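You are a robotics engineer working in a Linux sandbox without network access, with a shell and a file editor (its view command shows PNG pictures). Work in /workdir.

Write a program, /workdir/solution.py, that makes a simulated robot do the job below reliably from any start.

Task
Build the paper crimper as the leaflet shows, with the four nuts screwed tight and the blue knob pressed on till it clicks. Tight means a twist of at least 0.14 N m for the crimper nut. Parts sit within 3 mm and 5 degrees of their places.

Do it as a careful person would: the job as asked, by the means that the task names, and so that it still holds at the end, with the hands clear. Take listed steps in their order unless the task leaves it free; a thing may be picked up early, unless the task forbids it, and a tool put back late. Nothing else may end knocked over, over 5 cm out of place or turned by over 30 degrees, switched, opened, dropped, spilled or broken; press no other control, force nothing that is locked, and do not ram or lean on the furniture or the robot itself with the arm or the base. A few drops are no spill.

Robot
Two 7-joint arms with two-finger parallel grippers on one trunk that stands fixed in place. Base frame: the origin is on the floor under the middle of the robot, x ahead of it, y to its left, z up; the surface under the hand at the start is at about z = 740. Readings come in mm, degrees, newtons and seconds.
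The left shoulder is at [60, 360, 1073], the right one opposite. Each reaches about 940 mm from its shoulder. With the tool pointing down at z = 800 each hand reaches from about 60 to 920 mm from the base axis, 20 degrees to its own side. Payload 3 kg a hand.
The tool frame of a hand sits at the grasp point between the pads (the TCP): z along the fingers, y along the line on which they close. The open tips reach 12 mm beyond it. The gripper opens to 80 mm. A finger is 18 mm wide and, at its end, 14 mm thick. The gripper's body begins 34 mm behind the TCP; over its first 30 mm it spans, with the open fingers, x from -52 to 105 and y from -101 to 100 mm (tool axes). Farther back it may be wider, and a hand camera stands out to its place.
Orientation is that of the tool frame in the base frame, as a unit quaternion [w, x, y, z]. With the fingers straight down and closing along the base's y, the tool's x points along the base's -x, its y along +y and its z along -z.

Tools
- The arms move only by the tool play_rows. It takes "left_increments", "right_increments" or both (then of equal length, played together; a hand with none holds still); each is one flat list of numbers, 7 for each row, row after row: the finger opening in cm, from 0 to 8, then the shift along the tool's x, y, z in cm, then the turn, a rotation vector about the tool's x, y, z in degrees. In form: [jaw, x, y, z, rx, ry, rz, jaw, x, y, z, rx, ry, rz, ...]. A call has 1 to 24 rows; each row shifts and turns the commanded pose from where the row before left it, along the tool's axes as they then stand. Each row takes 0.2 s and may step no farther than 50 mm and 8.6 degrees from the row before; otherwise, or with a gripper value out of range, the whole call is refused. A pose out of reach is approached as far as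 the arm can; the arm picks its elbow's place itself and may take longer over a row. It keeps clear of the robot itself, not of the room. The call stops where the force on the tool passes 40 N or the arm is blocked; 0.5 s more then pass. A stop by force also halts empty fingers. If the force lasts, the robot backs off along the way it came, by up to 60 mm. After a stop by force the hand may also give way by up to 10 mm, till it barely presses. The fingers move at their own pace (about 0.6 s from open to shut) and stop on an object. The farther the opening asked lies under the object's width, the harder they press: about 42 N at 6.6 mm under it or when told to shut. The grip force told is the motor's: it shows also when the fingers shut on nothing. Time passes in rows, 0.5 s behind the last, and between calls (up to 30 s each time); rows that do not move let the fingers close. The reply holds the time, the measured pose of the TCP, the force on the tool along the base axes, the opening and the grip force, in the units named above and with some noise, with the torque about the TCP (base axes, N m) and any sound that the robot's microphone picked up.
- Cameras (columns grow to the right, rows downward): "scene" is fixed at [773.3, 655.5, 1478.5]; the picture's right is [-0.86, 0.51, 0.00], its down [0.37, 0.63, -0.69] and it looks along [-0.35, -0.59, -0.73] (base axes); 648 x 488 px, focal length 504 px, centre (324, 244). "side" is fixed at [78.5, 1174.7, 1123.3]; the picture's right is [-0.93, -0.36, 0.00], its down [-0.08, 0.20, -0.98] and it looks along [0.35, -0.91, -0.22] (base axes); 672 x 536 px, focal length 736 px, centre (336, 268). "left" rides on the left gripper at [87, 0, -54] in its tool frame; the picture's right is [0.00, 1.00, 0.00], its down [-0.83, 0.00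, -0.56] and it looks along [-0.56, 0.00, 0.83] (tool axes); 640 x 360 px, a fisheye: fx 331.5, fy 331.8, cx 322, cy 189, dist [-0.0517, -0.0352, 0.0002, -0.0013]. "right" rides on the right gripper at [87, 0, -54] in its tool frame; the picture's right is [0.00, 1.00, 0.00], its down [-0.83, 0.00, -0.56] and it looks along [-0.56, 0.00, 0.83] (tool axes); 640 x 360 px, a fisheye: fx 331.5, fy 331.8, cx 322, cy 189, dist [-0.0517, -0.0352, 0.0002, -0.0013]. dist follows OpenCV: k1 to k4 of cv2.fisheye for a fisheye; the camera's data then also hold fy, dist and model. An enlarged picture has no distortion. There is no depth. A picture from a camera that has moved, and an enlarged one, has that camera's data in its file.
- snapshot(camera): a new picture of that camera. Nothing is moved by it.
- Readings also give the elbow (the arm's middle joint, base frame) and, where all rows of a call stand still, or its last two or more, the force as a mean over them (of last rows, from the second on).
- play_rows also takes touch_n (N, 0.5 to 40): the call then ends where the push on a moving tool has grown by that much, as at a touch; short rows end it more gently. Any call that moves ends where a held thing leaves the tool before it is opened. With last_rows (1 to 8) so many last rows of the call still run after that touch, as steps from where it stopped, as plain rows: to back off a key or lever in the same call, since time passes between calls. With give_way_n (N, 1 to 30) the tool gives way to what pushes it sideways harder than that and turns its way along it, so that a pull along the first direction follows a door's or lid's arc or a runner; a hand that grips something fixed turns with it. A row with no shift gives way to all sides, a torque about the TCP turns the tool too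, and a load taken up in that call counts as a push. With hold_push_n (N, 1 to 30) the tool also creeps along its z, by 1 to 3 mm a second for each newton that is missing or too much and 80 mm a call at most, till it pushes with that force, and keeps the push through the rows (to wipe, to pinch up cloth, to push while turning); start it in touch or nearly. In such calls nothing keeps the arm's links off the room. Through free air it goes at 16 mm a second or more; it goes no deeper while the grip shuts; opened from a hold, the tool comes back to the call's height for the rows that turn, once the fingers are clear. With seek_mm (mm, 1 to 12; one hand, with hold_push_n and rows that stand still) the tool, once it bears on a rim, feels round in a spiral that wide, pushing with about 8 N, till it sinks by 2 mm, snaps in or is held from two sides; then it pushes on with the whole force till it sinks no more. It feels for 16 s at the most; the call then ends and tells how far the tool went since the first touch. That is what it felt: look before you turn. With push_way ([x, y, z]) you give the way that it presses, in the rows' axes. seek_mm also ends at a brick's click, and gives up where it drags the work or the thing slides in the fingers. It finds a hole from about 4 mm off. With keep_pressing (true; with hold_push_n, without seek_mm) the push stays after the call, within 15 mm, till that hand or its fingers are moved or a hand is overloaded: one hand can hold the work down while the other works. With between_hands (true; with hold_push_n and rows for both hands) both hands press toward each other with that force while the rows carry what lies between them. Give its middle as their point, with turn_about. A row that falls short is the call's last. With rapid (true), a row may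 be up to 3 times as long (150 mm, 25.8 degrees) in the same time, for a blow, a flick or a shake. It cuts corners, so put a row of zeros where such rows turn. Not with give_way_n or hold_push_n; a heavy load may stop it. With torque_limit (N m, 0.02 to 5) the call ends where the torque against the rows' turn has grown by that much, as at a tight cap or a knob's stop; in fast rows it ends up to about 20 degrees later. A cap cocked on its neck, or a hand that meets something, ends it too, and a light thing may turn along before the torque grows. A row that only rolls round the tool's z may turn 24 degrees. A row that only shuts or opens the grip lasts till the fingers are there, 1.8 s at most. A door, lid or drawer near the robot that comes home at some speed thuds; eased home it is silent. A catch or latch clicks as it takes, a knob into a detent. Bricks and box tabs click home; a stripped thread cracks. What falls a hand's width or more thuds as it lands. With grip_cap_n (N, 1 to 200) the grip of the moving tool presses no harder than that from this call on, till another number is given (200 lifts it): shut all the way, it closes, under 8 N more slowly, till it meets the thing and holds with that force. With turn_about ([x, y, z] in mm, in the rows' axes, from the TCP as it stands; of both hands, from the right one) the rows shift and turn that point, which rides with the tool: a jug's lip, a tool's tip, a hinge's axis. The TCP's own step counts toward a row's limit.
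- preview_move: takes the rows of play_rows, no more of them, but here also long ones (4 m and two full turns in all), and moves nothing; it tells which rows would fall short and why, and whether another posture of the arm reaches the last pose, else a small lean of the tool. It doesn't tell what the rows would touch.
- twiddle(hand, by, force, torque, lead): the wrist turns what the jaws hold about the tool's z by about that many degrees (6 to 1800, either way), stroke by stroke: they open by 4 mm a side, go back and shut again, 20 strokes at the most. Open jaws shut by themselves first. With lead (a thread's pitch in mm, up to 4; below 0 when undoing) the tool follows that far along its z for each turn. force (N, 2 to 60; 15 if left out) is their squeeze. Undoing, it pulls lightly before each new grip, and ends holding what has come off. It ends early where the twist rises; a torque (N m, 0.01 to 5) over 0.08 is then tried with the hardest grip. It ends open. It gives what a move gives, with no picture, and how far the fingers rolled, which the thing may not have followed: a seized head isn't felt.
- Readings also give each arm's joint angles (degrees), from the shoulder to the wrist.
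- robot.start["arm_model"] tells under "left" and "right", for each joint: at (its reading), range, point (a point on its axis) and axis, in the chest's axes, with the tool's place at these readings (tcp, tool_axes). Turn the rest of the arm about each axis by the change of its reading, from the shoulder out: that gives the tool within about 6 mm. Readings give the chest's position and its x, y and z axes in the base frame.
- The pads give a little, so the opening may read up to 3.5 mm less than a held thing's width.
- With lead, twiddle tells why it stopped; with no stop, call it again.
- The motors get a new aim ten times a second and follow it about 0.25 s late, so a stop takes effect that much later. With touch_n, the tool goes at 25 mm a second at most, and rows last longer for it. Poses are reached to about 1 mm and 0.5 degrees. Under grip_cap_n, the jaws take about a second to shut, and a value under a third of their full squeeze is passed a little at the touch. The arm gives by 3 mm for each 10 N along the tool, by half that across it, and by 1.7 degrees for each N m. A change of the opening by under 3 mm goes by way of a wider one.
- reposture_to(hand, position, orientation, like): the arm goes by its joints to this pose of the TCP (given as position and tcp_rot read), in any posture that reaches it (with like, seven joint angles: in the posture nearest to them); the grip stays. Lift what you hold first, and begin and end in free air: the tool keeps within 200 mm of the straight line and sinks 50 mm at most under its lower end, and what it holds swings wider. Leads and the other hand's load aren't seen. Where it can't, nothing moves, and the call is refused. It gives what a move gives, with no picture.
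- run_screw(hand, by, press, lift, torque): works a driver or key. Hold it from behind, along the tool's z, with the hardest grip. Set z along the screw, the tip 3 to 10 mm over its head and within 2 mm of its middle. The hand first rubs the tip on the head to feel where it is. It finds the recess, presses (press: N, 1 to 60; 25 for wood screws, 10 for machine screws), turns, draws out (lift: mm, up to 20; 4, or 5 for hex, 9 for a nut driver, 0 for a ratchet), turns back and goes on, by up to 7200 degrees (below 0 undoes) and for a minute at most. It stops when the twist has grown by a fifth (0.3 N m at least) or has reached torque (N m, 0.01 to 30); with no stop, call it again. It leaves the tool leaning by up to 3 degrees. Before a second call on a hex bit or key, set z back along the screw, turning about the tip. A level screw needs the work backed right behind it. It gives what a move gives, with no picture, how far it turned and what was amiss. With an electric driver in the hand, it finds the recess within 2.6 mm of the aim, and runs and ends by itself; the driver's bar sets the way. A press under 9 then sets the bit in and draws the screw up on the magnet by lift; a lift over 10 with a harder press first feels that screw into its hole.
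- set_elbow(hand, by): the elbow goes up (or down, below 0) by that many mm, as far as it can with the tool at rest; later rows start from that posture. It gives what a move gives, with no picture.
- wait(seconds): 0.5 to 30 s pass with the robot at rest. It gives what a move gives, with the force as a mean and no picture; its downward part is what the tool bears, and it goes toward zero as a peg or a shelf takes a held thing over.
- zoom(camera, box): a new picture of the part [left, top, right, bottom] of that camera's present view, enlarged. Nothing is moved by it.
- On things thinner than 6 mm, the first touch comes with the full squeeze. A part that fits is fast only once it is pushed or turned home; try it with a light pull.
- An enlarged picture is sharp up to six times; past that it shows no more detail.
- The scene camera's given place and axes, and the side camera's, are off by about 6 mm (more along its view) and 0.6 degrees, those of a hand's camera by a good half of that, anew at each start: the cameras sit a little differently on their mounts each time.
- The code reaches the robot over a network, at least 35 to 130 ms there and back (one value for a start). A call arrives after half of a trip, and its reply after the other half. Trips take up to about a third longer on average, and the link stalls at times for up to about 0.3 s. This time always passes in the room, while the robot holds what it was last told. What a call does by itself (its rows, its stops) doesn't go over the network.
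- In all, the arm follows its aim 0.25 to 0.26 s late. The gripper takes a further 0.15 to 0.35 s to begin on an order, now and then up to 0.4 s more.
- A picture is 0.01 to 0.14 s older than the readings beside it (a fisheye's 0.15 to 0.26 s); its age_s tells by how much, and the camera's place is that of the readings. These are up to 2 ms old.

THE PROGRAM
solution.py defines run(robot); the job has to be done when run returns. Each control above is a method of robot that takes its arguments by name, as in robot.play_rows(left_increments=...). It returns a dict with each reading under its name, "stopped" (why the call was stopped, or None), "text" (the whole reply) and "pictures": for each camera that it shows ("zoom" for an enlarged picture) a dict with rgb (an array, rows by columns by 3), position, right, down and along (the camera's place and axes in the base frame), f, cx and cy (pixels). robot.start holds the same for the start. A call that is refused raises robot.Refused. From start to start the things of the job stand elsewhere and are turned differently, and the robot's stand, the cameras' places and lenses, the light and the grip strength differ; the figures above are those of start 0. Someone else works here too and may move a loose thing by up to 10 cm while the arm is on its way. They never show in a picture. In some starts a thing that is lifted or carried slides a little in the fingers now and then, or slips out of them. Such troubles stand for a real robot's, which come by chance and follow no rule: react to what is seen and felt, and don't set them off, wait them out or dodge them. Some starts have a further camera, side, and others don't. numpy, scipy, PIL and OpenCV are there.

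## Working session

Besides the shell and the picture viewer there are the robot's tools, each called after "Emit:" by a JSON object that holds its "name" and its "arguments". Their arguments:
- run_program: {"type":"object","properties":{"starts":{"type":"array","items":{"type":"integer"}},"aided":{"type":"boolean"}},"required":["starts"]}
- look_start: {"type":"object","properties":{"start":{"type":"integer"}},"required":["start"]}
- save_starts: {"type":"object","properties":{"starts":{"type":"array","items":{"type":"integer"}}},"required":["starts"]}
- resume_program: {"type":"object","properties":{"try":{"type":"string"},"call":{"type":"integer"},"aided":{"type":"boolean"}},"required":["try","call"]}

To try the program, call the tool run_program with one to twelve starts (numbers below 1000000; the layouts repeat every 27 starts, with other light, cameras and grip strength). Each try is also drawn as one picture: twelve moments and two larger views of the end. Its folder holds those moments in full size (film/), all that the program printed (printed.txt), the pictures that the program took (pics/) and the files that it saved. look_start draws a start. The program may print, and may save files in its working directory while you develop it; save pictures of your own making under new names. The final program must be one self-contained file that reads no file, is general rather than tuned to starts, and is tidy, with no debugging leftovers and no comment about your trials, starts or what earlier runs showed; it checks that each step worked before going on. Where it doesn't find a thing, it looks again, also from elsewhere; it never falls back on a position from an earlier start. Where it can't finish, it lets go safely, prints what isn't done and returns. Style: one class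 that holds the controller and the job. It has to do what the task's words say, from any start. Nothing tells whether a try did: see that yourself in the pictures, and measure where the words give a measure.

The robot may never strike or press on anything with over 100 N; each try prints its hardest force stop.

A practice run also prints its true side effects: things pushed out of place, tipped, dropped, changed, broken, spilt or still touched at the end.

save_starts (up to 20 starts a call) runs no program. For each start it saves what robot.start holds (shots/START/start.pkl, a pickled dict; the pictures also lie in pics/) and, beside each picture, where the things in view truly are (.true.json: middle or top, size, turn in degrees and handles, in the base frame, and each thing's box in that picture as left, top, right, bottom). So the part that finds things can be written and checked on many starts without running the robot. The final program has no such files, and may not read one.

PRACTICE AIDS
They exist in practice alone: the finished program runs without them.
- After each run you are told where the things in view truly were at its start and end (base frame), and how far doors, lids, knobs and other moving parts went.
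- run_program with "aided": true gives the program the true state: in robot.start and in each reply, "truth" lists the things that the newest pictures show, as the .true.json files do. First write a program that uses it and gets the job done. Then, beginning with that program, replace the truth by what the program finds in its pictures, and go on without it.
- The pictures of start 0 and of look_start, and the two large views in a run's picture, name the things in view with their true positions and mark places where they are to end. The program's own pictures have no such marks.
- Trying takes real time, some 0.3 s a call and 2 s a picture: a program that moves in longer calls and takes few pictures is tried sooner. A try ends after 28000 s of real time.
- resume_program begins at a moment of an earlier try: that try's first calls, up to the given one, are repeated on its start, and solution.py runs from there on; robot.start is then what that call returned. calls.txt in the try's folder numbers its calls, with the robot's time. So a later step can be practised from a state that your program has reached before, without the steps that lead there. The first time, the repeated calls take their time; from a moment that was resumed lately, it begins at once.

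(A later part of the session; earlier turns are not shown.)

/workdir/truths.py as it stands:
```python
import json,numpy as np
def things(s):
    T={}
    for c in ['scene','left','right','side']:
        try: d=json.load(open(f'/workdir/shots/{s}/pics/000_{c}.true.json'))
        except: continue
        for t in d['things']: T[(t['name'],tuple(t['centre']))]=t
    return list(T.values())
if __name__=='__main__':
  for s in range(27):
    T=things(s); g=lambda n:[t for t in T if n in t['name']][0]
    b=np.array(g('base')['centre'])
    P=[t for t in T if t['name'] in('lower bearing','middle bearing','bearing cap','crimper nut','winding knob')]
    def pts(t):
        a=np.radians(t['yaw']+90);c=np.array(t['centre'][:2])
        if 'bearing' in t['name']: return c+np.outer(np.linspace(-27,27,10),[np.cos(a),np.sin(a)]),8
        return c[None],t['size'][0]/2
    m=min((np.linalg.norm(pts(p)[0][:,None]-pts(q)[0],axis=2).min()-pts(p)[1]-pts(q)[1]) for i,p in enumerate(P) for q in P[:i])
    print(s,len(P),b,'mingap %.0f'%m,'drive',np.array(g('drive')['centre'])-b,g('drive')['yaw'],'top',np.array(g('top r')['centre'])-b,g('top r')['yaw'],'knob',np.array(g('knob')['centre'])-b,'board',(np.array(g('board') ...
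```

```bash
cd /workdir; cat lg.sh; bash lg.sh 025 21 | head -80
```

```text
#!/bin/bash
# lg.sh run start [from to]
awk -v a=${3:-0} -v b=${4:-99999} '{n=substr($0,2,4)+0; if(n>=a&&n<=b)print}' /workdir/runs/$1_start$2/log.txt | grep -v -e "text [a-z_]* stops so far" -e "joints allow" -e "feel True" | sed 's/the force on the tool changed by as much as was asked.* at \[/touch at [/; s/  */ /g' | cut -c1-200
[ 0 0.0] STEP get_ready cpu 1 wall 0
[ 0 0.0] survey
[ 25 23.7] surveyed base [445.6 -78.9 749. ] head -0.1 lean 0.0 | err [-2.4 1.1 0. ] tyaw -90.0 ttilt 0 board [445.6 -79. 749. ] leaflet [611.1 -79.4 740. ]
[ 25 23.7] sightings knob 579,-251 1.00; 583,-235 1.00; 575,-239 0.98
[ 25 23.7] sightings drive roller 335,-327 0.82; 407,-315 0.78; 407,-327 0.53; 339,-335 0.53
[ 25 23.7] sightings lower bearing 511,137 0.88; 471,37 0.87; 407,301 0.49
[ 25 23.7] sightings top roller 335,-327 0.82; 407,-315 0.78; 407,-327 0.53; 339,-335 0.53
[ 25 23.7] sightings nut 519,-191 1.00; 563,221 1.00; 359,-11 1.00; 515,-191 1.00; 559,81 0.54; 567,125 0.54; 259,189 0.50
[ 25 23.7] sightings bearing cap 491,325 0.96; 391,157 0.95; 487,329 0.93; 487,337 0.89
[ 25 23.7] sightings middle bearing 563,101 1.00; 247,205 1.00
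[ 31 33.1] measure left base sc 0.82 d [1. 1.1 0.8] r [0.3 0.2 0.3] -> [446.7 -77.8 749.8] head 0.2 lean 0.4 | err [-1.1 1.9 0.8] tyaw -90.0 ttilt 0
[ 36 36.5] measure left base sc 0.79 d [0.9 1.2 0.7] r [0.2 0.3 0.4] -> [446.5 -77.7 749.7] head 0.2 lean 0.4 | err [-1.2 2.1 0.7] tyaw -90.0 ttilt 0
[ 41 40.7] measure left base sc 0.73 d [ 0.4 -1.2 0.8] r [-0. 0.2 0.3] -> [446. -80.1 749.8] head 0.2 lean 0.2 | err [-1.7 -0.1 0.8] tyaw -90.0 ttilt 0
[ 46 44.9] measure left base sc 0.75 d [1.1 0.3 0.7] r [0.1 0.2 0.4] -> [446.7 -78.7 749.7] head 0.3 lean 0.3 | err [-1.1 1.2 0.7] tyaw -90.0 ttilt 0
[ 50 48.2] measure left base sc 0.78 d [1.3 1.2 0.5] r [0.2 0.3 0.2] -> [446.9 -77.7 749.5] head 0.1 lean 0.4 | err [-0.8 2.1 0.5] tyaw -90.0 ttilt 0
[ 55 52.6] measure left base sc 0.76 d [3.9 0.3 0.6] r [ 0. -0.2 0.3] -> [449.6 -78.6 749.6] head 0.2 lean 0.2 | err [1.4 1.4 0.6] tyaw -90.0 ttilt 0
[ 60 56.8] measure left base sc 0.77 d [1.1 1. 0.6] r [0.3 0.3 0.4] -> [446.8 -77.9 749.6] head 0.2 lean 0.4 | err [-1. 1.8 0.6] tyaw -90.0 ttilt 0
[ 60 56.8] calibrated left [-0.4 -0.4 1.6] [-3. -0. 1.] base [448. -79.9 748.8] head 0.1 lean 0.0 | err [-0. 0.1 -0.2] tyaw -90.0 ttilt 0
[ 70 70.4] measure right base sc 0.77 d [-2. -1.3 -0.3] r [0. 0.5 0.3] -> [446. -81.2 748.4] head 0.4 lean 0.5 | err [-1.5 -1.2 -0.6] tyaw -90.0 ttilt 0
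[ 74 72.8] measure right base sc 0.71 d [-1.7 -1.9 0.3] r [-0. -0.2 0.2] -> [446.3 -81.8 749. ] head 0.3 lean 0.2 | err [-1.8 -1.8 0. ] tyaw -90.0 ttilt 0
[ 79 77.0] measure right base sc 0.81 d [ 1.5 -2. 0.1] r [-0.4 -0. 0.2] -> [449.4 -81.9 748.9] head 0.3 lean 0.4 | err [ 1.4 -1.6 -0.1] tyaw -90.0 ttilt 0
[ 84 81.2] measure right base sc 0.76 d [-1.9 -1.2 -0.4] r [0.1 0.3 0.3] -> [446.1 -81.1 748.4] head 0.5 lean 0.4 | err [-1.6 -1.2 -0.6] tyaw -90.0 ttilt 0
[ 88 84.4] measure right base sc 0.69 d [-2.2 -1.7 0.4] r [0. 0.6 0.1] -> [445.8 -81.7 749.2] head 0.2 lean 0.6 | err [-1.7 -1.7 0.2] tyaw -90.0 ttilt 0
[ 93 88.5] measure right base sc 0.82 d [-2.4 1.2 0.2] r [0.5 0.2 0.2] -> [445.6 -78.7 748.9] head 0.4 lean 0.5 | err [-2.2 0.9 -0.1] tyaw -90.0 ttilt 0
[ 99 93.5] measure right base sc 0.73 d [-1.5 -1.7 -0.1] r [-0. 0.5 0.3] -> [446.5 -81.6 748.7] head 0.4 lean 0.5 | err [-1.1 -1.6 -0.3] tyaw -90.0 ttilt 0
[ 99 93.5] calibrated right [2. 0.8 0.6] [-3. -3. 1.] base [448. -79.7 749.3] head 0.1 lean 0.0 | err [-0. 0.3 0.3] tyaw -90.0 ttilt 0
[ 99 93.5] STEP fill lower bearing cpu 8 wall 141
[ 114 107.7] lying score 0.84 off 5.1
[ 114 107.7] inspect lower bearing [511. 137.] sc 0.88 -> [511.3 134.1 760.1] head 81.8 lean 0.2 | err [ 0.3 0.1 -0.9] tyaw -8.0 ttilt 0
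[ 116 107.7] choose left w 16 cost 0.01 pick [511.3 134.1 773.1 -98.2 -0.1 0.1 0. ] place [ 448.1 -141.7 788.3 -179.9 0. 0. -0. ] seat 0.0s
[ 122 116.3] measure left lower bearing sc 0.86 d [-0.2 -0.1 0.2] r [ 0.1 -0.1 -0. ] -> [511.1 134. 760.2] head 81.8 lean 0.1 | err [ 0.1 -0. -0.8] tyaw -8.0 ttilt 0
[ 128 124.3] picked gap 16.0
[ 135 131.5] measure left base sc 0.70 d [-0.2 0.1 -0. ] r [-0. 0. 0.] -> [447.8 -79.5 748.8] head 0.1 lean 0.0 | err [-0.2 0.5 -0.2] tyaw -90.0 ttilt 0
[ 136 131.5] measure left lower bearing sc 0.75 d [-0.2 0. -0. ] r [0.1 0. 0. ] -> [ 447.6 -141.6 871.6] head 0.0 lean 0.3 | err [-0.4 0.4 -0.4] tyaw -90.0 ttilt 0
[ 141 138.7] let_go gap 16.0 part [ 447.9 -141.1 801.8] head 0.1 lean 0.2 | err [-0.1 -0.1 -0.2] tyaw -90.0 ttilt 1
[ 146 143.9] measure left base sc 0.67 d [-0.1 -0.2 0.1] r [ 0. -0. -0.1] -> [447.7 -79.7 748.8] head 0.0 lean 0.0 | err [-0.3 0.3 -0.2] tyaw -90.0 ttilt 0
[ 147 143.9] measure left lower bearing sc 0.63 d [ 0.7 0.6 -2.2] r [0.1 0. 0.3] -> [ 448.4 -141.1 774.5] head 0.4 lean 0.1 | err [-0.6 -0.1 -0.5] tyaw -90.0 ttilt 0
[ 147 143.9] height_in -0.2
[ 147 143.9] STEP fill lower bearing cpu 11 wall 220
[ 159 155.7] lying score 0.80 off 4.6
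[ 159 155.7] inspect lower bearing [479. 37.] sc 0.83 -> [475.2 39.1 760.5] head 24.6 lean 0.2 | err [ 0.2 0.1 -0.5] tyaw 115.0 ttilt 0
[ 164 161.7] choose right w 16 cost 0.15 pick [478.4 40.6 773.4 24.6 -6.3 13.8 0. ] place [451.1 -17.7 787.7 0. -0. 15. 0. ] seat 0.1s
[ 171 170.2] measure right lower bearing sc 0.11 d [-0.1 1. -0. ] r [ 0.2 0.1 -1.1] -> [475.1 40.1 760.4] head 23.5 lean 0.3 | err [ 46.1 -80.9 -0.6] tyaw 113.0 ttilt 0
[ 172 170.2] SETBACK the lower bearing is no longer where it was 
[ 172 170.2] STEP fill lower bearing cpu 13 wall 256
[ 188 187.4] inspect lower bearing [479. 37.] sc 0.84 -> None
[ 198 193.1] lying score 0.84 off 4.4
[ 198 193.1] inspect lower bearing [431. 121.] sc 0.86 -> [429.1 120.6 760.3] head 22.9 lean 0.4 | err [ 0.1 -0.4 -0.7] tyaw 113.0 ttilt 0
[ 203 198.4] choose right w 16 cost 0.05 pick [429.2 120.5 773.3 22.9 0.2 0.3 -0. ] place [447.7 -17.7 787.8 0. 0. 0. -0. ] seat 0.1s
[ 210 207.0] measure right lower bearing sc 0.84 d [-0.1 0.3 0.6] r [ 0.1 -0.4 -0.1] -> [429.1 120.9 760.9] head 22.8 lean 0.3 | err [ 0.1 -0.1 -0.1] tyaw 113.0 ttilt 0
[ 216 215.2] picked gap 15.8
[ 220 218.7] measure right base sc 0.61 d [ 0.4 -0.1 0. ] r [-0. 0. 0.] -> [448.1 -79.8 749.3] head 0.1 lean 0.0 | err [0.1 0.2 0.3] tyaw -90.0 ttilt 0
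[ 221 218.7] measure right lower bearing sc 0.80 d [ 0.3 -0. -0.1] r [-0.1 -0.3 0.2] -> [447.9 -17.2 871. ] head 0.6 lean 0.4 | err [ 0.9 -0.2 -0. ] tyaw 91.0 ttilt 0
[ 226 223.9] stopped: stopped in row 6 (right hand): the force on the tool changed by as muc at [448.7 -18.5 857.6] F [-0.9 0.7 0.7]
[ 226 223.9] feel False off [ 1.2 -0.7 41.9] rot [ 0.3 -0.3 0. ] F [-0.9 0.7 0.7]
[ 227 226.6] let_go gap 15.8 part [449.4 -18.4 802.9] head 0.2 lean 0.4 | err [ 0.4 0.6 -0.1] tyaw 90.0 ttilt 0
[ 232 232.4] measure right base sc 0.61 d [ 0.2 0.3 -0.1] r [ 0. 0. -0.1] -> [448.2 -79.6 749.2] head -0.0 lean 0.0 | err [0.2 0.4 0.2] tyaw -90.0 ttilt 0
[ 233 232.4] measure right lower bearing sc 0.72 d [ 0. -0.5 -2.1] r [ 0.1 0.3 -0.1] -> [448.3 -18.1 775.2] head -0.1 lean 0.4 | err [ 0.3 -0.1 0.2] tyaw 90.0 ttilt 0
[ 233 232.4] height_in -0.1
[ 233 232.4] STEP fill drive roller cpu 16 wall 361
[ 243 240.3] lying score 0.52 off 2.1
[ 243 240.3] inspect drive roller [ 335. -327.] sc 0.82 -> [ 338.3 -314.5 767.5] head -90.0 lean 89.9 | err [ 0.3 0.5 -0.5] tyaw -177.0 ttilt 90
[ 247 244.4] choose left w 26 cost 0.34 pick [ 338.3 -314.5 769.5 -90. 0.1 -0. 0. ] place [448.2 -79.6 789.3 -90. 0. -0. 0. ] seat 0.1s
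[ 255 255.1] measure left drive roller sc 0.49 d [-0.2 -0.7 -0.1] r [-0.2 0. 0.1] -> [ 338.1 -315.2 767.4] head 90.0 lean 90.2 | err [ 0.1 -0.2 -0.6] tyaw -177.0 ttilt 90
[ 261 263.9] picked gap 25.2
[ 265 268.1] measure left base sc 0.78 d [-0.3 -0.3 -0. ] r [0. 0. 0.1] -> [448. -79.8 748.8] head 0.1 lean 0.0 | err [-0. 0.2 -0.2] tyaw -90.0 ttilt 0
[ 266 268.1] measure left drive roller sc 0.48 d [-0. -0.1 0.4] r [0.1 0. 0. ] -> [448.2 -79. 879.4] head 65.1 lean 90.2 | err [ 0.2 -0. -0.6] tyaw 26.0 ttilt 90
[ 267 268.1] measure left drive roller sc 0.49 d [0. 0. 0.9] r [-0.3 0. 0. ] -> [448.2 -79. 879.9] head 81.7 lean 90.6 | err [ 0.2 0. -0. ] tyaw 26.0 ttilt 90
[ 268 268.1] measure left drive roller sc 0.44 d [ 0. -0. 0.6] r [ 3.2 -0. 0.1] -> [448.2 -79. 876.1] head -88.5 lean 87.0 | err [ 0.2 -0. -4.6] tyaw 26.0 ttilt 90
[ 269 268.1] measure left drive roller sc 0.40 d [0. 0.2 1. ] r [ 6.2 -0. 0.1] -> [448.2 -78.7 873. ] head -89.3 lean 84.1 | err [ 0.2 0.3 -8.4] tyaw 26.0 ttilt 90
[ 274 277.6] let_go gap 25.2 part [449.7 -80. 788. ] head 73.5 lean 90.1 | err [-0.3 -0. -1. ] tyaw 10.0 ttilt 90
[ 279 283.4] measure left base sc 0.69 d [ 0. -0.1 -0.1] r [ 0. 0. -0.] -> [448. -79.9 748.7] head 0.1 lean 0.0 | err [ 0. 0.1 -0.3] tyaw -90.0 ttilt 0
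[ 280 283.4] measure left drive roller sc 0.42 d [ 1.1 -0.5 -2.6] r [0.5 0. 0.1] -> [449.1 -80.4 786.2] head 0.2 lean 89.5 | err [ 0.1 -0.4 -0.9] tyaw -170.0 ttilt 90
[ 280 283.4] height_in -0.6
[ 280 283.4] STEP fill middle bearing cpu 19 wall 444
[ 290 290.8] lying score 0.79 off 2.8
[ 290 290.8] inspect middle bearing [563. 101.] sc 1.00 -> [564.2 102.1 761.7] head 76.4 lean 0.4 | err [ 0.2 0.1 -0.3] tyaw -14.0 ttilt 0
[ 292 290.8] choose left w 70 cost 0.42 pick [564.1 102.2 776.2 -13.6 -0.3 -0.3 0. ] place [447.9 -17.9 814.8 -89.9 -0. -0. 0. ] seat 0.0s
[ 296 294.8] measure left middle bearing sc 0.79 d [0.1 0. 0.2] r [ 0. -0.2 -0. ] -> [564.3 102.2 761.9] head 76.3 lean 0.6 | err [ 0.3 0.2 -0.1] tyaw -14.0 ttilt 0
[ 302 303.1] picked gap 69.5
```

```bash
cd /workdir; bash lg.sh 025 21 302 420 | head -50; grep -h "choose" runs/02[145]_*/log.txt 2>/dev/null | grep -o "w [0-9]*" | sort | uniq -c; grep -h " choose .* w 70" /tmp/fake/log*.txt | cut -c1-150 | head -60
```

```text
[ 302 303.1] picked gap 69.5
[ 307 308.7] measure left base sc 0.65 d [ 0.2 -0.3 -0. ] r [ 0. 0. -0.] -> [448.2 -80.2 748.8] head 0.1 lean 0.0 | err [ 0.2 -0.2 -0.2] tyaw -90.0 ttilt 0
[ 308 308.7] measure left middle bearing sc 0.77 d [-0.1 0.5 0. ] r [ 0.1 -0.1 -0. ] -> [449. -18. 872.5] head 0.2 lean 0.4 | err [ 0. 0. -0.5] tyaw -90.0 ttilt 1
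[ 313 317.3] stopped: stopped in row 17 (left hand): the force on the tool changed by as muc at [447.8 -17.6 815.7] F [ 0. -0.6 -0.2]
[ 313 317.3] feel False off [-0.4 0.6 1.6] rot [-0.1 -0.1 -0.2] F [ 0. -0.6 -0.2]
[ 313 317.3] let_go gap 69.5 part [447.7 -17.7 800.4] head -0.1 lean 0.2 | err [-0.3 0.3 -0.6] tyaw -90.0 ttilt 1
[ 318 322.4] measure left base sc 0.62 d [-0.2 0.3 -0.1] r [-0. 0. -0.] -> [447.9 -79.9 748.7] head 0.1 lean 0.0 | err [-0. 0.1 -0.3] tyaw -90.0 ttilt 0
[ 319 322.4] measure left middle bearing sc 0.74 d [-0.7 0.9 -2. ] r [ 0.3 0. -0.1] -> [447.2 -17. 800.3] head 0.0 lean 0.3 | err [0.2 0. 0.3] tyaw -90.0 ttilt 0
[ 319 322.4] height_in 0.0
[ 319 322.4] STEP fill middle bearing cpu 21 wall 513
[ 330 330.4] lying score 0.65 off 3.4
[ 330 330.4] inspect middle bearing [247. 205.] sc 1.00 -> [249.2 209.4 748.9] head 125.9 lean 89.4 | err [0.2 0.4 0.9] tyaw -8.0 ttilt 90
[ 334 334.9] choose right w 70 cost 0.98 pick [247.2 207.9 762.9 35.9 9.4 -12.4 0. ] place [ 448.1 -155.9 802.6 -89.9 75. 0.1 -0. ] seat 0.1s
[ 342 347.3] measure right middle bearing sc 0.80 d [-0. -0.1 -0.7] r [-0.3 -0.4 0.1] -> [249.2 209.3 748.3] head 126.0 lean 89.3 | err [0.2 0.3 0.3] tyaw -8.0 ttilt 90
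[ 347 355.2] stopped: stopped in row 2 (right hand): the held thing left the tool; the comma at [248.5 207.8 776.7] F [0.7 1.3 0. ]
[ 348 356.0] SETBACK the middle bearing is not held as it should be 
[ 349 357.1] STEP fill middle bearing cpu 22 wall 552
[ 364 373.9] inspect middle bearing [247. 209.] sc 0.98 -> None
[ 364 373.9] survey
[ 388 399.7] surveyed base [448.2 -79.6 749. ] head 0.1 lean 0.0 | err [0.2 0.4 0. ] tyaw -90.0 ttilt 0 board [447.8 -79.6 749. ] leaflet [613.1 -79.1 740. ]
[ 388 399.7] sightings knob 583,-243 0.99; 583,-251 0.98
[ 388 399.7] sightings top roller 411,-319 0.78; 411,-319 0.74; 411,-295 0.47
[ 388 399.7] sightings nut 539,5 1.00; 359,-11 1.00; 519,-191 1.00; 539,1 1.00; 567,221 0.99; 519,-183 0.98; 523,-183 0.51
[ 388 399.7] sightings bearing cap 491,341 0.93; 395,157 0.92; 495,329 0.91; 495,341 0.89; 399,161 0.54
[ 388 399.7] sightings middle bearing 
[ 388 399.7] look round
      5 w 15
     59 w 16
     79 w 22
      1 w 25
     26 w 26
      1 w 27
      1 w 31
    125 w 40
      1 w 44
      1 w 48
      3 w 49
      3 w 50
     20 w 70
[  71   71.1]  choose left w 70 cost 0.45 pick [703. 328. 774. -67.   0.  -0.   0.] place [548.  82. 788. -90.   0.  -0.   0.] seat 0.2s
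[ 165  175.8]  choose left w 70 cost 0.44 pick [670. 196. 776. -16.   0.  -0.   0.] place [548.  82. 815. -90.   0.  -0.   0.] seat 0.2s
[ 165  176.3]  choose left w 70 cost 1.48 pick [ 636.  254.  762. -159.  -11.   28.    0.] place [448.  18. 806. -90.  60.   0.  -0.] seat 0.2s
[ 199  216.7]  choose left w 70 cost 0.41 pick [ 504.  120.  776. -107.    0.   -0.    0.] place [448. -92. 815. -90.   0.  -0.   0.] seat 0.2s
[ 304  338.7]  choose left w 70 cost 0.50 pick [436. 361. 763.  40.  -3.   4.   0.] place [448.  30. 831. -90.  15.  -0.   0.] seat 0.2s
[ 235  285.8]  choose left w 70 cost 0.52 pick [357.  -1. 776.  -4.   0.  -0.   0.] place [448. -18. 815. -90.   0.  -0.   0.] seat 0.3s
[ 303  362.9]  choose right w 70 cost 0.72 pick [305. 321. 757. 119.   0.  -0.   0.] place [448. -18. 831.  90.   0.  -0.   0.] seat 0.2s
[ 291  345.5]  choose right w 70 cost 0.88 pick [ 268.  169.  762. -166.    4.  -15.    0.] place [381. 170. 771. 180.  -0. -15.   0.] SPOT 0.5s
[ 324  390.1]  choose right w 70 cost 1.01 pick [388. 170. 766. 180.  -0.  30.   0.] place [ 448. -101.  827.  -90.   60.   -0.    0.] seat 0.3s
[ 323  372.7]  choose left w 70 cost 0.91 pick [ 455.  365.  762. -107.  -14.    4.    0.] place [448.  34. 836. -90. -15.   0.   0.] seat 0.3s
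[ 243  280.1]  choose left w 70 cost 1.42 pick [324. -30. 766. 180.  -0. -45.   0.] place [ 436.  175.  775. -120.  -26.   15.    0.] SPOT 0.4s
[ 341  399.8]  choose left w 70 cost 0.44 pick [584. 141. 766.   2.   0.  -0.   0.] place [448.  32. 831. -90.   0.  -0.   0.] seat 0.1s
[ 173  193.9]  choose right w 70 cost 0.43 pick [569. -11. 776.  16.   0.  -0.   0.] place [448.  32. 815.  90.   0.  -0.   0.] seat 0.2s
[ 143  163.6]  choose left w 70 cost 0.81 pick [ 385. -111.  766.  150.    7.   13.   -0.] place [498.  41. 777.  90. -75.   0.   0.] seat 0.4s
[ 374  434.3]  choose right w 70 cost 0.91 pick [ 386. -154.  766.  120.   26.   15.   -0.] place [498.  41. 827.  90. -60.   0.   0.] seat 0.3s
[  66   62.9]  choose right w 70 cost 0.64 pick [672. -28. 774.  29.   7. -13.   0.] place [ 548. -245.  788.   90.   15.   -0.    0.] seat 0.2s
[ 316  363.9]  choose right w 70 cost 0.46 pick [322.  47. 757. 180.   0.  -0.   0.] place [498. -18. 831.  90.   0.  -0.   0.] seat 0.4s
[ 179  204.7]  choose right w 70 cost 1.25 pick [254. 208. 762. 172.   4.  30.  -0.] place [ 448. -128.  806.   90.  -60.    0.    0.] seat 0.3s
[ 219  254.4]  choose left w 70 cost 0.42 pick [564. 102. 776. -14.   0.  -0.   0.] place [448. -18. 815. -90.   0.  -0.   0.] seat 0.1s
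[ 170  187.5]  choose right w 70 cost 0.42 pick [390. -99. 776.  26.   0.  -0.   0.] place [498. -68. 815.  90.   0.  -0.   0.] seat 0.2s
[ 271  302.5]  choose left w 70 cost 0.45 pick [652. 116. 766. -66.   0.  -0.   0.] place [498. -68. 831. -90.   0.  -0.   0.] seat 0.2s
[  70   71.9]  choose left w 70 cost 0.42 pick [569.  13. 774. -65.   0.  -0.   0.] place [598. -68. 788. -90.   0.  -0.   0.] seat 0.1s
[ 172  190.5]  choose left w 70 cost 0.41 pick [456.  15. 776. -57.   0.  -0.   0.] place [498. -68. 815. -90.   0.  -0.   0.] seat 0.2s
[ 277  314.9]  choose right w 70 cost 0.41 pick [334. 136. 765. 138.   1.   1.  -0.] place [ 498. -190.  831.   90.  -15.    0.    0.] seat 0.3s
[ 174  195.1]  choose right w 70 cost 0.55 pick [ 489. -151.  776.  -26.    0.   -0.    0.] place [ 598. -192.  815.   90.    0.   -0.    0.] seat 0.2
[  69   69.1]  choose left w 70 cost 0.41 pick [449.  26. 774. -83.   0.  -0.   0.] place [498. -68. 788. -90.   0.  -0.   0.] seat 0.3s
[ 101  104.2]  choose left w 70 cost 0.43 pick [656. 186. 774. -65.   0.  -0.   0.] place [ 498. -192.  788.  -90.    0.   -0.    0.] seat 0.2s
[ 268  297.8]  choose left w 70 cost 0.43 pick [623. 104. 766. -33.   0.  -0.   0.] place [498. -68. 831. -90.   0.  -0.   0.] seat 0.2s
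[  71   71.9]  choose left w 70 cost 0.57 pick [563.  60. 776. -38.   0.  -0.   0.] place [448.  32. 790. -90.   0.  -0.   0.] seat 0.2s
[ 174  197.6]  choose right w 70 cost 1.84 pick [ 249.  153.  762. -147.   25.  -38.    0.] place [338. 240. 776. 120.  26.  15.  -0.] SPOT 0.6s
[ 275  311.0]  choose left w 70 cost 0.64 pick [ 667.    5.  766. -155.    6.  -14.    0.] place [548. -20. 831. -90.  15.  -0.   0.] seat 0.2s
[ 107  116.2]  choose left w 70 cost 0.95 pick [593. 331. 757. -74. -29.  -8.   0.] place [548.  -9. 780.  90. -60.   0.   0.] seat 0.3s
[ 289  335.9]  choose left w 70 cost 0.41 pick [556.  55. 766. -69.   0.  -0.   0.] place [548. -18. 831. -90.   0.  -0.   0.] seat 0.2s
[ 100  101.0]  choose right w 70 cost 0.81 pick [ 731.   11.  774. -170.    3.  -15.    0.] place [ 598. -239.  788.   90.  -15.    0.    0.] seat 0.4
[ 325  373.0]  choose left w 70 cost 0.46 pick [ 537.   67.  766. -153.    0.   -0.    0.] place [448.  32. 831. -90.   0.  -0.   0.] seat 0.2s
[ 288  310.1]  choose left w 70 cost 0.85 pick [783.  91. 766.   1.   0. -15.   0.] place [648. -90. 831. -90. -15.   0.   0.] seat 0.2s
[  67   64.9]  choose right w 70 cost 0.49 pick [ 380. -107.  774.   -1.    0.   -0.    0.] place [ 498. -118.  788.   90.    0.   -0.    0.] seat 0.2
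```

```bash
cd /workdir; python - <<'E'
from truths import things
for n in (3,6,10):
    for t in things(n):
        if 'leaflet' in t['name'] or 'base' in t['name'] or 'board' in t['name']: print(n,t)
E
for s in 30 33 37; do echo == $s; bash lg.sh 025 $s | grep -e "surveyed" -e "inspect knob" -e "drag" | tail -22 | cut -c1-190; done
```

```text
3 {'name': 'crimper base', 'centre': [448.0, -30.0, 798.0], 'size': [164.0, 96.0, 98.0], 'yaw': -90.0, 'tilt': 0, 'foot_top_z': [749.0, 847.0], 'box': [344, 250, 456, 347]}
3 {'name': 'paper crimper board', 'centre': [448.0, -30.0, 755.0], 'size': [740.0, 320.0, 30.0], 'yaw': -90.0, 'tilt': 0, 'foot_top_z': [740.0, 770.0], 'box': [125, 265, 569, 470]}
3 {'name': 'paper crimper leaflet', 'centre': [716.0, -33.0, 873.0], 'size': [420.0, 193.0, 265.0], 'yaw': -89.0, 'tilt': 0, 'foot_top_z': [740.0, 1005.0], 'box': [115, 141, 371, 351]}
6 {'name': 'crimper base', 'centre': [598.0, -180.0, 798.0], 'size': [164.0, 96.0, 98.0], 'yaw': -90.0, 'tilt': 0, 'foot_top_z': [749.0, 847.0], 'box': [207, 193, 303, 309]}
6 {'name': 'paper crimper board', 'centre': [598.0, -180.0, 755.0], 'size': [740.0, 320.0, 30.0], 'yaw': -90.0, 'tilt': 0, 'foot_top_z': [740.0, 770.0], 'box': [97, 132, 476, 512]}
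6 {'name': 'paper crimper leaflet', 'centre': [866.0, -217.0, 873.0], 'size': [420.0, 193.0, 265.0], 'yaw': -90.0, 'tilt': 0, 'foot_top_z': [740.0, 1005.0], 'box': [0, 141, 188, 458]}
10 {'name': 'crimper base', 'centre': [448.0, -30.0, 798.0], 'size': [164.0, 96.0, 98.0], 'yaw': -90.0, 'tilt': 0, 'foot_top_z': [749.0, 847.0], 'box': [313, 256, 394, 369]}
10 {'name': 'paper crimper board', 'centre': [448.0, -30.0, 755.0], 'size': [740.0, 320.0, 30.0], 'yaw': -90.0, 'tilt': 0, 'foot_top_z': [740.0, 770.0], 'box': [175, 158, 485, 536]}
10 {'name': 'paper crimper leaflet', 'centre': [713.0, -62.0, 873.0], 'size': [420.0, 193.0, 265.0], 'yaw': -89.0, 'tilt': 0, 'foot_top_z': [740.0, 1005.0], 'box': [415, 197, 607, 536]}
== 30
[ 734 791.2] inspect knob [432.7 209.9] sc 1.10 -> [428.8 193.4 766.3] head -177.9 lean 55.1 | err [-0.2 0.4 0.3] tyaw -16.0 ttilt 55
[ 873 962.5] surveyed base [448.1 -29.8 748.9] head 0.0 lean 0.0 | err [ 0.1 0.2 -0.1] tyaw -90.0 ttilt 0 board [447.8 -30. 748.9] leaflet [612.4 -34.5 739.9]
[ 888 979.2] inspect knob [623. -31.] sc 1.00 -> [615. -32.9 767.9] head -82.4 lean 121.5 | err [ 0. 0.1 -1.1] tyaw -83.0 ttilt 121
[ 915 1016.4] inspect knob [590.8 -46.9] sc 1.10 -> None
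[ 931 1034.2] inspect knob [590.8 -46.9] sc 1.10 -> None
[ 945 1049.6] inspect knob [623. -31.] sc 1.00 -> [615.4 -40.9 767.4] head -79.8 lean 120.6 | err [ 0.4 0.1 -0.6] tyaw -95.0 ttilt 120
[ 963 1069.2] inspect knob [623. -31.] sc 1.00 -> [615.5 -40.2 767.6] head -79.3 lean 120.4 | err [ 0.5 -0.2 -0.4] tyaw -95.0 ttilt 120
[ 980 1086.3] inspect knob [623. -31.] sc 1.00 -> [615.6 -30. 767.3] head -80.0 lean 120.6 | err [ 0.6 0. -1.7] tyaw -80.0 ttilt 120
[ 997 1104.0] inspect knob [591.4 -16. ] sc 1.10 -> None
[1006 1108.5] inspect knob [591.4 -16. ] sc 1.10 -> None
[1016 1113.5] inspect knob [623. -31.] sc 1.00 -> [615.4 -28.1 767.9] head -75.9 lean 121.5 | err [ 0.4 -0.1 -1.1] tyaw -76.0 ttilt 121
[1042 1151.2] inspect knob [623. -31.] sc 1.00 -> [615.9 -41.4 767.2] head -80.6 lean 121.3 | err [ 0.9 -0.4 -0.8] tyaw -96.0 ttilt 121
[1059 1168.9] inspect knob [623. -31.] sc 1.00 -> [616. -40.4 766.8] head -80.1 lean 120.6 | err [-0. -0.4 -1.2] tyaw -95.0 ttilt 120
[1077 1187.0] inspect knob [623. -31.] sc 1.00 -> [615.8 -32.4 767.5] head -84.3 lean 120.9 | err [ 0.8 -0.4 -0.5] tyaw -84.0 ttilt 120
[1095 1205.4] inspect knob [623. -31.] sc 1.00 -> [596.7 -23.7 767.6] head 92.8 lean 65.6 | err [-0.3 0.3 -0.4] tyaw -108.0 ttilt 66
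[1132 1249.6] inspect knob [432.6 170. ] sc 1.10 -> [427.7 166. 769.3] head 29.6 lean 89.3 | err [-0.3 0. 0.3] tyaw -150.0 ttilt 90
[1181 1312.1] surveyed base [448. -30.4 748.9] head 0.0 lean 0.0 | err [-0. -0.4 -0.1] tyaw -90.0 ttilt 0 board [447.9 -30. 748.9] leaflet [613.3 -34.1 739.9]
[1224 1355.6] inspect knob [531. 113.] sc 0.97 -> [530. 112.1 764.9] head -19.4 lean 179.4 | err [-0. 0.1 0.9] tyaw -19.0 ttilt 180
[1257 1395.0] inspect knob [432.7 210. ] sc 1.10 -> [434.1 182.7 765.5] head 177.8 lean 52.6 | err [ 0.1 -0.3 -0.5] tyaw 48.0 ttilt 53
[1306 1455.5] surveyed base [448.1 -30.3 748.9] head 0.1 lean 0.0 | err [ 0.1 -0.3 -0.1] tyaw -90.0 ttilt 0 board [447.9 -30.1 748.9] leaflet [613.5 -31.5 739.9]
[1398 1565.7] inspect knob [615. 117.] sc 0.95 -> [609.5 117. 770. ] head -136.3 lean 90.1 | err [-0.5 0. 1. ] tyaw -137.0 ttilt 90
[1433 1608.4] inspect knob [432.6 209.8] sc 1.10 -> [430.7 213. 769.2] head 98.6 lean 89.5 | err [-0.3 0. 0.2] tyaw 98.0 ttilt 90
== 33
[ 791 830.7] inspect knob [ 771. -407.] sc 0.96 -> [ 797.1 -403.3 755.4] head -1.6 lean 179.3 | err [ 0.1 -0.3 0.4] tyaw 28.0 ttilt 180
[ 801 839.0] inspect knob [ 771. -407.] sc 0.96 -> [ 796.7 -403.5 755.6] head -1.6 lean 179.3 | err [-0.3 -0.5 0.6] tyaw 28.0 ttilt 180
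[ 811 847.5] inspect knob [ 771. -407.] sc 0.96 -> [ 797.1 -403.4 755.2] head -31.5 lean 179.3 | err [ 0.1 -0.4 0.2] tyaw 28.0 ttilt 180
[ 821 857.0] inspect knob [ 771. -407.] sc 0.96 -> [ 796.9 -403.2 755.4] head -1.6 lean 179.3 | err [-0.1 -0.2 0.4] tyaw 28.0 ttilt 180
[ 845 884.9] surveyed base [ 598.1 -179.8 748.9] head 0.1 lean 0.0 | err [ 0.1 0.2 -0.1] tyaw -90.0 ttilt 0 board [ 598.1 -179.7 748.9] leaflet [ 763.2 -204.8 739.9]
[ 874 917.2] surveyed base [ 598.1 -179.8 748.9] head 0.1 lean 0.0 | err [ 0.1 0.2 -0.1] tyaw -90.0 ttilt 0 board [ 598.1 -179.7 748.9] leaflet [ 763.4 -207.7 739.9]
[ 930 971.3] surveyed base [ 598.3 -179.6 748.9] head -0.1 lean 0.0 | err [ 0.3 0.4 -0.1] tyaw -90.0 ttilt 0 board [ 598.3 -179.7 748.9] leaflet [ 763.6 -203. 739.9]
[ 983 1025.2] surveyed base [ 597.9 -180. 748.9] head -0.0 lean 0.0 | err [-0.1 0. -0.1] tyaw -90.0 ttilt 0 board [ 598.1 -179.8 748.9] leaflet [ 763.3 -206. 739.9]
[1085 1147.2] surveyed base [ 598.5 -179.6 748.9] head 0.2 lean 0.0 | err [ 0.5 0.4 -0.1] tyaw -90.0 ttilt 0 board [ 598.1 -179.6 748.9] leaflet [ 763.4 -207.6 739.9]
[1127 1195.8] surveyed base [ 598.3 -179.6 748.9] head -0.1 lean 0.0 | err [ 0.3 0.4 -0.1] tyaw -90.0 ttilt 0 board [ 598. -179.6 748.9] leaflet [ 763.3 -207.4 739.9]
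[1178 1253.5] surveyed base [ 598. -179.9 748.9] head -0.0 lean 0.0 | err [-0. 0.1 -0.1] tyaw -90.0 ttilt 0 board [ 598.2 -179.7 748.9] leaflet [ 763.6 -205.9 739.9]
[1234 1309.8] surveyed base [ 598. -179.8 748.9] head 0.1 lean 0.0 | err [-0. 0.2 -0.1] tyaw -90.0 ttilt 0 board [ 598. -179.6 748.9] leaflet [ 763.3 -208.2 739.9]
[1273 1356.0] surveyed base [ 598.2 -179.5 748.9] head -0.2 lean 0.0 | err [ 0.2 0.5 -0.1] tyaw -90.0 ttilt 0 board [ 598.1 -179.7 748.9] leaflet [ 763.4 -207.8 739.9]
[1323 1409.6] surveyed base [ 598.2 -179.8 748.9] head 0.0 lean 0.0 | err [ 0.2 0.2 -0.1] tyaw -90.0 ttilt 0 board [ 598.2 -179.7 748.9] leaflet [ 763.6 -206.4 739.9]
[1378 1463.4] surveyed base [ 598.5 -179.7 748.9] head 0.0 lean 0.0 | err [ 0.5 0.3 -0.1] tyaw -90.0 ttilt 0 board [ 598.2 -179.6 748.9] leaflet [ 763.5 -206.3 739.9]
[1414 1505.4] surveyed base [ 598.2 -179.6 748.9] head -0.1 lean 0.0 | err [ 0.2 0.4 -0.1] tyaw -90.0 ttilt 0 board [ 598.2 -179.7 748.9] leaflet [ 763.5 -205.3 739.9]
[1467 1560.6] surveyed base [ 598.1 -180. 748.9] head 0.0 lean 0.0 | err [ 0.1 0. -0.1] tyaw -90.0 ttilt 0 board [ 598.3 -179.8 748.9] leaflet [ 763.6 -207.4 739.9]
[1524 1616.3] surveyed base [ 598.3 -179.8 748.9] head 0.0 lean 0.0 | err [ 0.3 0.2 -0.1] tyaw -90.0 ttilt 0 board [ 598.1 -179.8 748.9] leaflet [ 763.4 -207.7 739.9]
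[1551 1646.8] surveyed base [ 598.3 -179.6 748.9] head -0.1 lean 0.0 | err [ 0.3 0.4 -0.1] tyaw -90.0 ttilt 0 board [ 598.1 -179.8 748.9] leaflet [ 763.4 -207.8 739.9]
[1585 1686.0] surveyed base [ 598. -179.9 748.9] head -0.0 lean 0.0 | err [ 0. 0.1 -0.1] tyaw -90.0 ttilt 0 board [ 598.1 -179.7 748.9] leaflet [ 763.3 -206.1 739.9]
[1638 1738.8] surveyed base [ 598.3 -179.9 748.9] head 0.1 lean 0.0 | err [ 0.3 0.1 -0.1] tyaw -90.0 ttilt 0 board [ 598. -179.7 748.9] leaflet [ 763. -182.1 739.9]
[1688 1788.0] surveyed base [ 598.3 -179.7 748.9] head -0.0 lean 0.0 | err [ 0.3 0.3 -0.1] tyaw -90.0 ttilt 0 board [ 598. -179.8 748.9] leaflet [ 763.4 -206.2 739.9]
== 37
[ 972 993.0] inspect knob [ 623. -203.] sc 0.96 -> [ 616.1 -204.2 767.5] head -84.3 lean 121.0 | err [ 0.1 -0.2 -0.5] tyaw -67.0 ttilt 120
[1012 1043.0] surveyed base [448. -29.9 748.9] head -0.1 lean 0.0 | err [-0. 0.1 -0.1] tyaw -90.0 ttilt 0 board [447.6 -30.3 748.9] leaflet [612.9 -67. 739.9]
[1022 1051.2] inspect knob [ 623. -199.] sc 1.00 -> [ 616.1 -197. 767.3] head -73.1 lean 121.4 | err [ 0.1 0. -0.7] tyaw -50.0 ttilt 120
[1045 1081.3] inspect knob [ 591.9 -183. ] sc 1.10 -> None
[1067 1101.3] surveyed base [447.9 -30.4 748.9] head -0.1 lean 0.0 | err [-0.1 -0.4 -0.1] tyaw -90.0 ttilt 0 board [447.7 -30.2 748.9] leaflet [613. -62.8 739.9]
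[1117 1156.3] inspect knob [ 619. -199.] sc 0.98 -> [ 616.2 -196.6 767.5] head -73.3 lean 120.7 | err [ 0.2 0.4 -0.5] tyaw -50.0 ttilt 120
[1151 1192.7] surveyed base [447.9 -30.2 748.9] head -0.0 lean 0.0 | err [-0.1 -0.2 -0.1] tyaw -90.0 ttilt 0 board [447.8 -30.2 748.9] leaflet [613.2 -59.1 739.9]
[1196 1234.5] inspect knob [ 627. -195.] sc 0.99 -> [ 616.6 -193.2 767. ] head -84.3 lean 120.7 | err [ 0.6 -0.2 -1. ] tyaw -36.0 ttilt 120
[1234 1282.3] surveyed base [447.8 -29.9 748.9] head -0.1 lean 0.0 | err [-0.2 0.1 -0.1] tyaw -90.0 ttilt 0 board [447.7 -30.2 748.9] leaflet [612.9 -67.6 739.9]
[1282 1329.8] inspect knob [ 623. -195.] sc 1.00 -> [ 628.6 -191. 760.4] head -79.9 lean 60.1 | err [12.6 0. -7.6] tyaw -23.0 ttilt 120
[1308 1359.8] surveyed base [447.9 -30.2 748.9] head -0.0 lean 0.0 | err [-0.1 -0.2 -0.1] tyaw -90.0 ttilt 0 board [447.6 -30.2 748.9] leaflet [612.8 -63.5 739.9]
[1367 1423.7] surveyed base [447.9 -30.2 748.9] head 0.0 lean 0.0 | err [-0.1 -0.2 -0.1] tyaw -90.0 ttilt 0 board [447.9 -30.2 748.9] leaflet [613.3 -59.3 739.9]
[1428 1484.3] surveyed base [448.1 -30.2 748.9] head 0.0 lean 0.0 | err [ 0.1 -0.2 -0.1] tyaw -90.0 ttilt 0 board [447.6 -30.3 748.9] leaflet [613. -67. 739.8]
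[1455 1515.4] surveyed base [447.9 -30.3 748.9] head -0.1 lean 0.0 | err [-0.1 -0.3 -0.1] tyaw -90.0 ttilt 0 board [447.7 -30.2 748.9] leaflet [613. -63.2 739.9]
[1468 1528.2] inspect knob [ 623. -191.] sc 0.99 -> [ 616.5 -191.1 766.6] head -79.7 lean 120.4 | err [ 0.5 -0.1 -1.4] tyaw -23.0 ttilt 120
[1484 1544.5] inspect knob [ 592.3 -177.1] sc 1.10 -> None
[1494 1549.2] inspect knob [ 623. -191.] sc 1.00 -> [ 616.7 -189.8 766.6] head -77.5 lean 121.1 | err [ 0.7 0.2 -1.4] tyaw -17.0 ttilt 121
[1510 1566.3] inspect knob [ 592.5 -175.8] sc 1.10 -> None
[1520 1572.2] inspect knob [ 623. -191.] sc 1.00 -> [ 616.8 -182.6 766.6] head -83.4 lean 120.8 | err [ 0.8 0.4 -1.4] tyaw 21.0 ttilt 120
[1538 1590.5] inspect knob [ 623. -183.] sc 1.00 -> [ 621.3 -174.1 758.3] head 4.8 lean 1.7 | err [ 5.3 -0.1 -9.7] tyaw 54.0 ttilt 120
[1576 1626.9] surveyed base [447.8 -30.1 748.9] head 0.0 lean 0.0 | err [-0.2 -0.1 -0.1] tyaw -90.0 ttilt 0 board [447.7 -30.3 748.9] leaflet [613. -60.1 739.9]
[1676 1724.7] surveyed base [448. -30.2 748.9] head -0.1 lean 0.0 | err [-0. -0.2 -0.1] tyaw -90.0 ttilt 0 board [447.7 -30.4 748.9] leaflet [612.8 -67.5 739.8]
```

```bash
cd /workdir; python - <<'E'
from truths import things
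for n in range(27):
    T=things(n); g=lambda k:[t for t in T if k in t['name']][0]
    l,b=g('leaflet'),g('board')
    print(n, l['centre'][0]-l['size'][1]/2-b['centre'][0], l['centre'][1]-b['centre'][1], l['yaw'], l['size'], b['yaw'])
E
grep -n -i "leaflet" src/35_fit.py src/40_map.py; cat fuzz2.py
```

```text
0 165.5 12.0 -90.0 [420.0, 193.0, 265.0] -90.0
1 169.5 12.0 -90.0 [420.0, 193.0, 265.0] -90.0
2 163.5 0.0 -90.0 [420.0, 193.0, 265.0] -90.0
3 171.5 -3.0 -89.0 [420.0, 193.0, 265.0] -90.0
4 163.5 0.0 -90.0 [420.0, 193.0, 265.0] -90.0
5 170.5 39.0 -90.0 [420.0, 193.0, 265.0] -90.0
6 171.5 -37.0 -90.0 [420.0, 193.0, 265.0] -90.0
7 171.5 -21.0 -88.0 [420.0, 193.0, 265.0] -90.0
8 163.5 0.0 -90.0 [420.0, 193.0, 265.0] -90.0
9 169.5 -30.0 -92.0 [420.0, 193.0, 265.0] -90.0
10 168.5 -32.0 -89.0 [420.0, 193.0, 265.0] -90.0
11 163.5 0.0 -90.0 [420.0, 193.0, 265.0] -90.0
12 163.5 0.0 -90.0 [420.0, 193.0, 265.0] -90.0
13 163.5 0.0 -90.0 [420.0, 193.0, 265.0] -90.0
14 171.5 28.0 -90.0 [420.0, 193.0, 265.0] -90.0
15 170.5 8.0 -89.0 [420.0, 193.0, 265.0] -90.0
16 163.5 0.0 -90.0 [420.0, 193.0, 265.0] -90.0
17 163.5 0.0 -90.0 [420.0, 193.0, 265.0] -90.0
18 163.5 0.0 -90.0 [420.0, 193.0, 265.0] -90.0
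19 167.5 -1.0 -91.0 [420.0, 193.0, 265.0] -90.0
20 163.5 0.0 -90.0 [420.0, 193.0, 265.0] -90.0
21 163.5 0.0 -90.0 [420.0, 193.0, 265.0] -90.0
22 163.5 0.0 -90.0 [420.0, 193.0, 265.0] -90.0
23 166.5 53.0 -90.0 [420.0, 193.0, 265.0] -90.0
24 165.5 9.0 -89.0 [420.0, 193.0, 265.0] -90.0
25 171.5 9.0 -88.0 [420.0, 193.0, 265.0] -90.0
26 167.5 21.0 -91.0 [420.0, 193.0, 265.0] -90.0
src/35_fit.py:85:MODELS[LEAFLET] = edge_model([edge for y in (210, -210) for edge in
src/35_fit.py:86:                              straight((0, y, 0), (124, y, 265), LEAFLET_SLOPE[:3, 2], spacing=6)])
"""Random lying poses near the leaflet or the crimper: is there a first plan?"""
import sys, collections
from fake import *
import fake
kind={'knob':KNOB,'nut':NUT,'cap':CAP,'mid':MIDDLE,'low':LOWER,'top':TOP,'drive':DRIVE}[sys.argv[1]]
rng=np.random.default_rng(int(sys.argv[2])); N=int(sys.argv[3]); C=collections.Counter()
fake._LOG=open('/dev/null','w')
for k in range(N):
    if k%5==0:
        n=int(rng.integers(27)); d=Fake(fake._Proxy(Robot(n))); d.n=n; d.spots=0; d.survey(); d.level={h:749 for h in HANDS}
        step=[s for s in d.steps if s[0].kind==kind][0]
        for s in d.seats[:[x is step[-1] for x in d.seats].index(True)]:
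            s.filled=s.done=True
            if s.kind==NUT: s.frame[2,3]=TIGHT_NUT_Z
    zone=rng.choice(['leaf','base','plate'] if kind==NUT else ['leaf','base'])
    while True:
        tilt=rng.choice([0,56,56,90,180] if kind in (KNOB,NUT) else [90] if kind in ROLLERS else [0,90,180,270])
        p=rng.uniform([100,-230],[160,230]) if zone=='leaf' else rng.uniform([-100,-140],[100,140]) if zone=='base' else rng.uniform([-48,-82],[48,82])
        f=d.board@shift(*p,0)@turn(z=rng.uniform(0,360))@turn(x=tilt)@turn(z=15*(kind==KNOB)+(rng.uniform(0,30) if kind==KNOB else 0))
        f=shift(z=749+14*(zone=='plate')-lowest_point(kind,f))@f
        if clearance(moved(f,part_boxes(kind)),d.fixed_things()[4 if zone=='plate' else 2:])>-2: break
    d.sightings=[]; t0=time.time()
    holds=d.holds(kind,f); goals=[SimpleNamespace(frame=d.base@seat.frame,seat=seat,cost=0,neighbours=[]) for seat in step if not seat.filled]
    res='direct' if d.choose(d.options(holds,goals)) else 'spot' if d.choose_spot(holds,[],goals) else 'rough' if d.choose_spot(d.holds(kind,f,True),[]) else 'drag' if any(d.reaches(h,t) for _,h,t,_ in d.drags(kind,f)[:30]) else 'NONE'
    C[zone,res]+=1
    if res=='NONE' or time.time()-t0>15: print(k,'layout',n,d.board[:2,3],'at',p,'tilt',tilt,'head',round(heading(f)),'axis az',round(np.degrees(np.arctan2(f[1,2],f[0,2]))),res,len(holds),len(d.holds(kind,f,True)),f'{time.time()-t0:.0f}s',flush=True)
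print(kind,sorted(C.items()))
```

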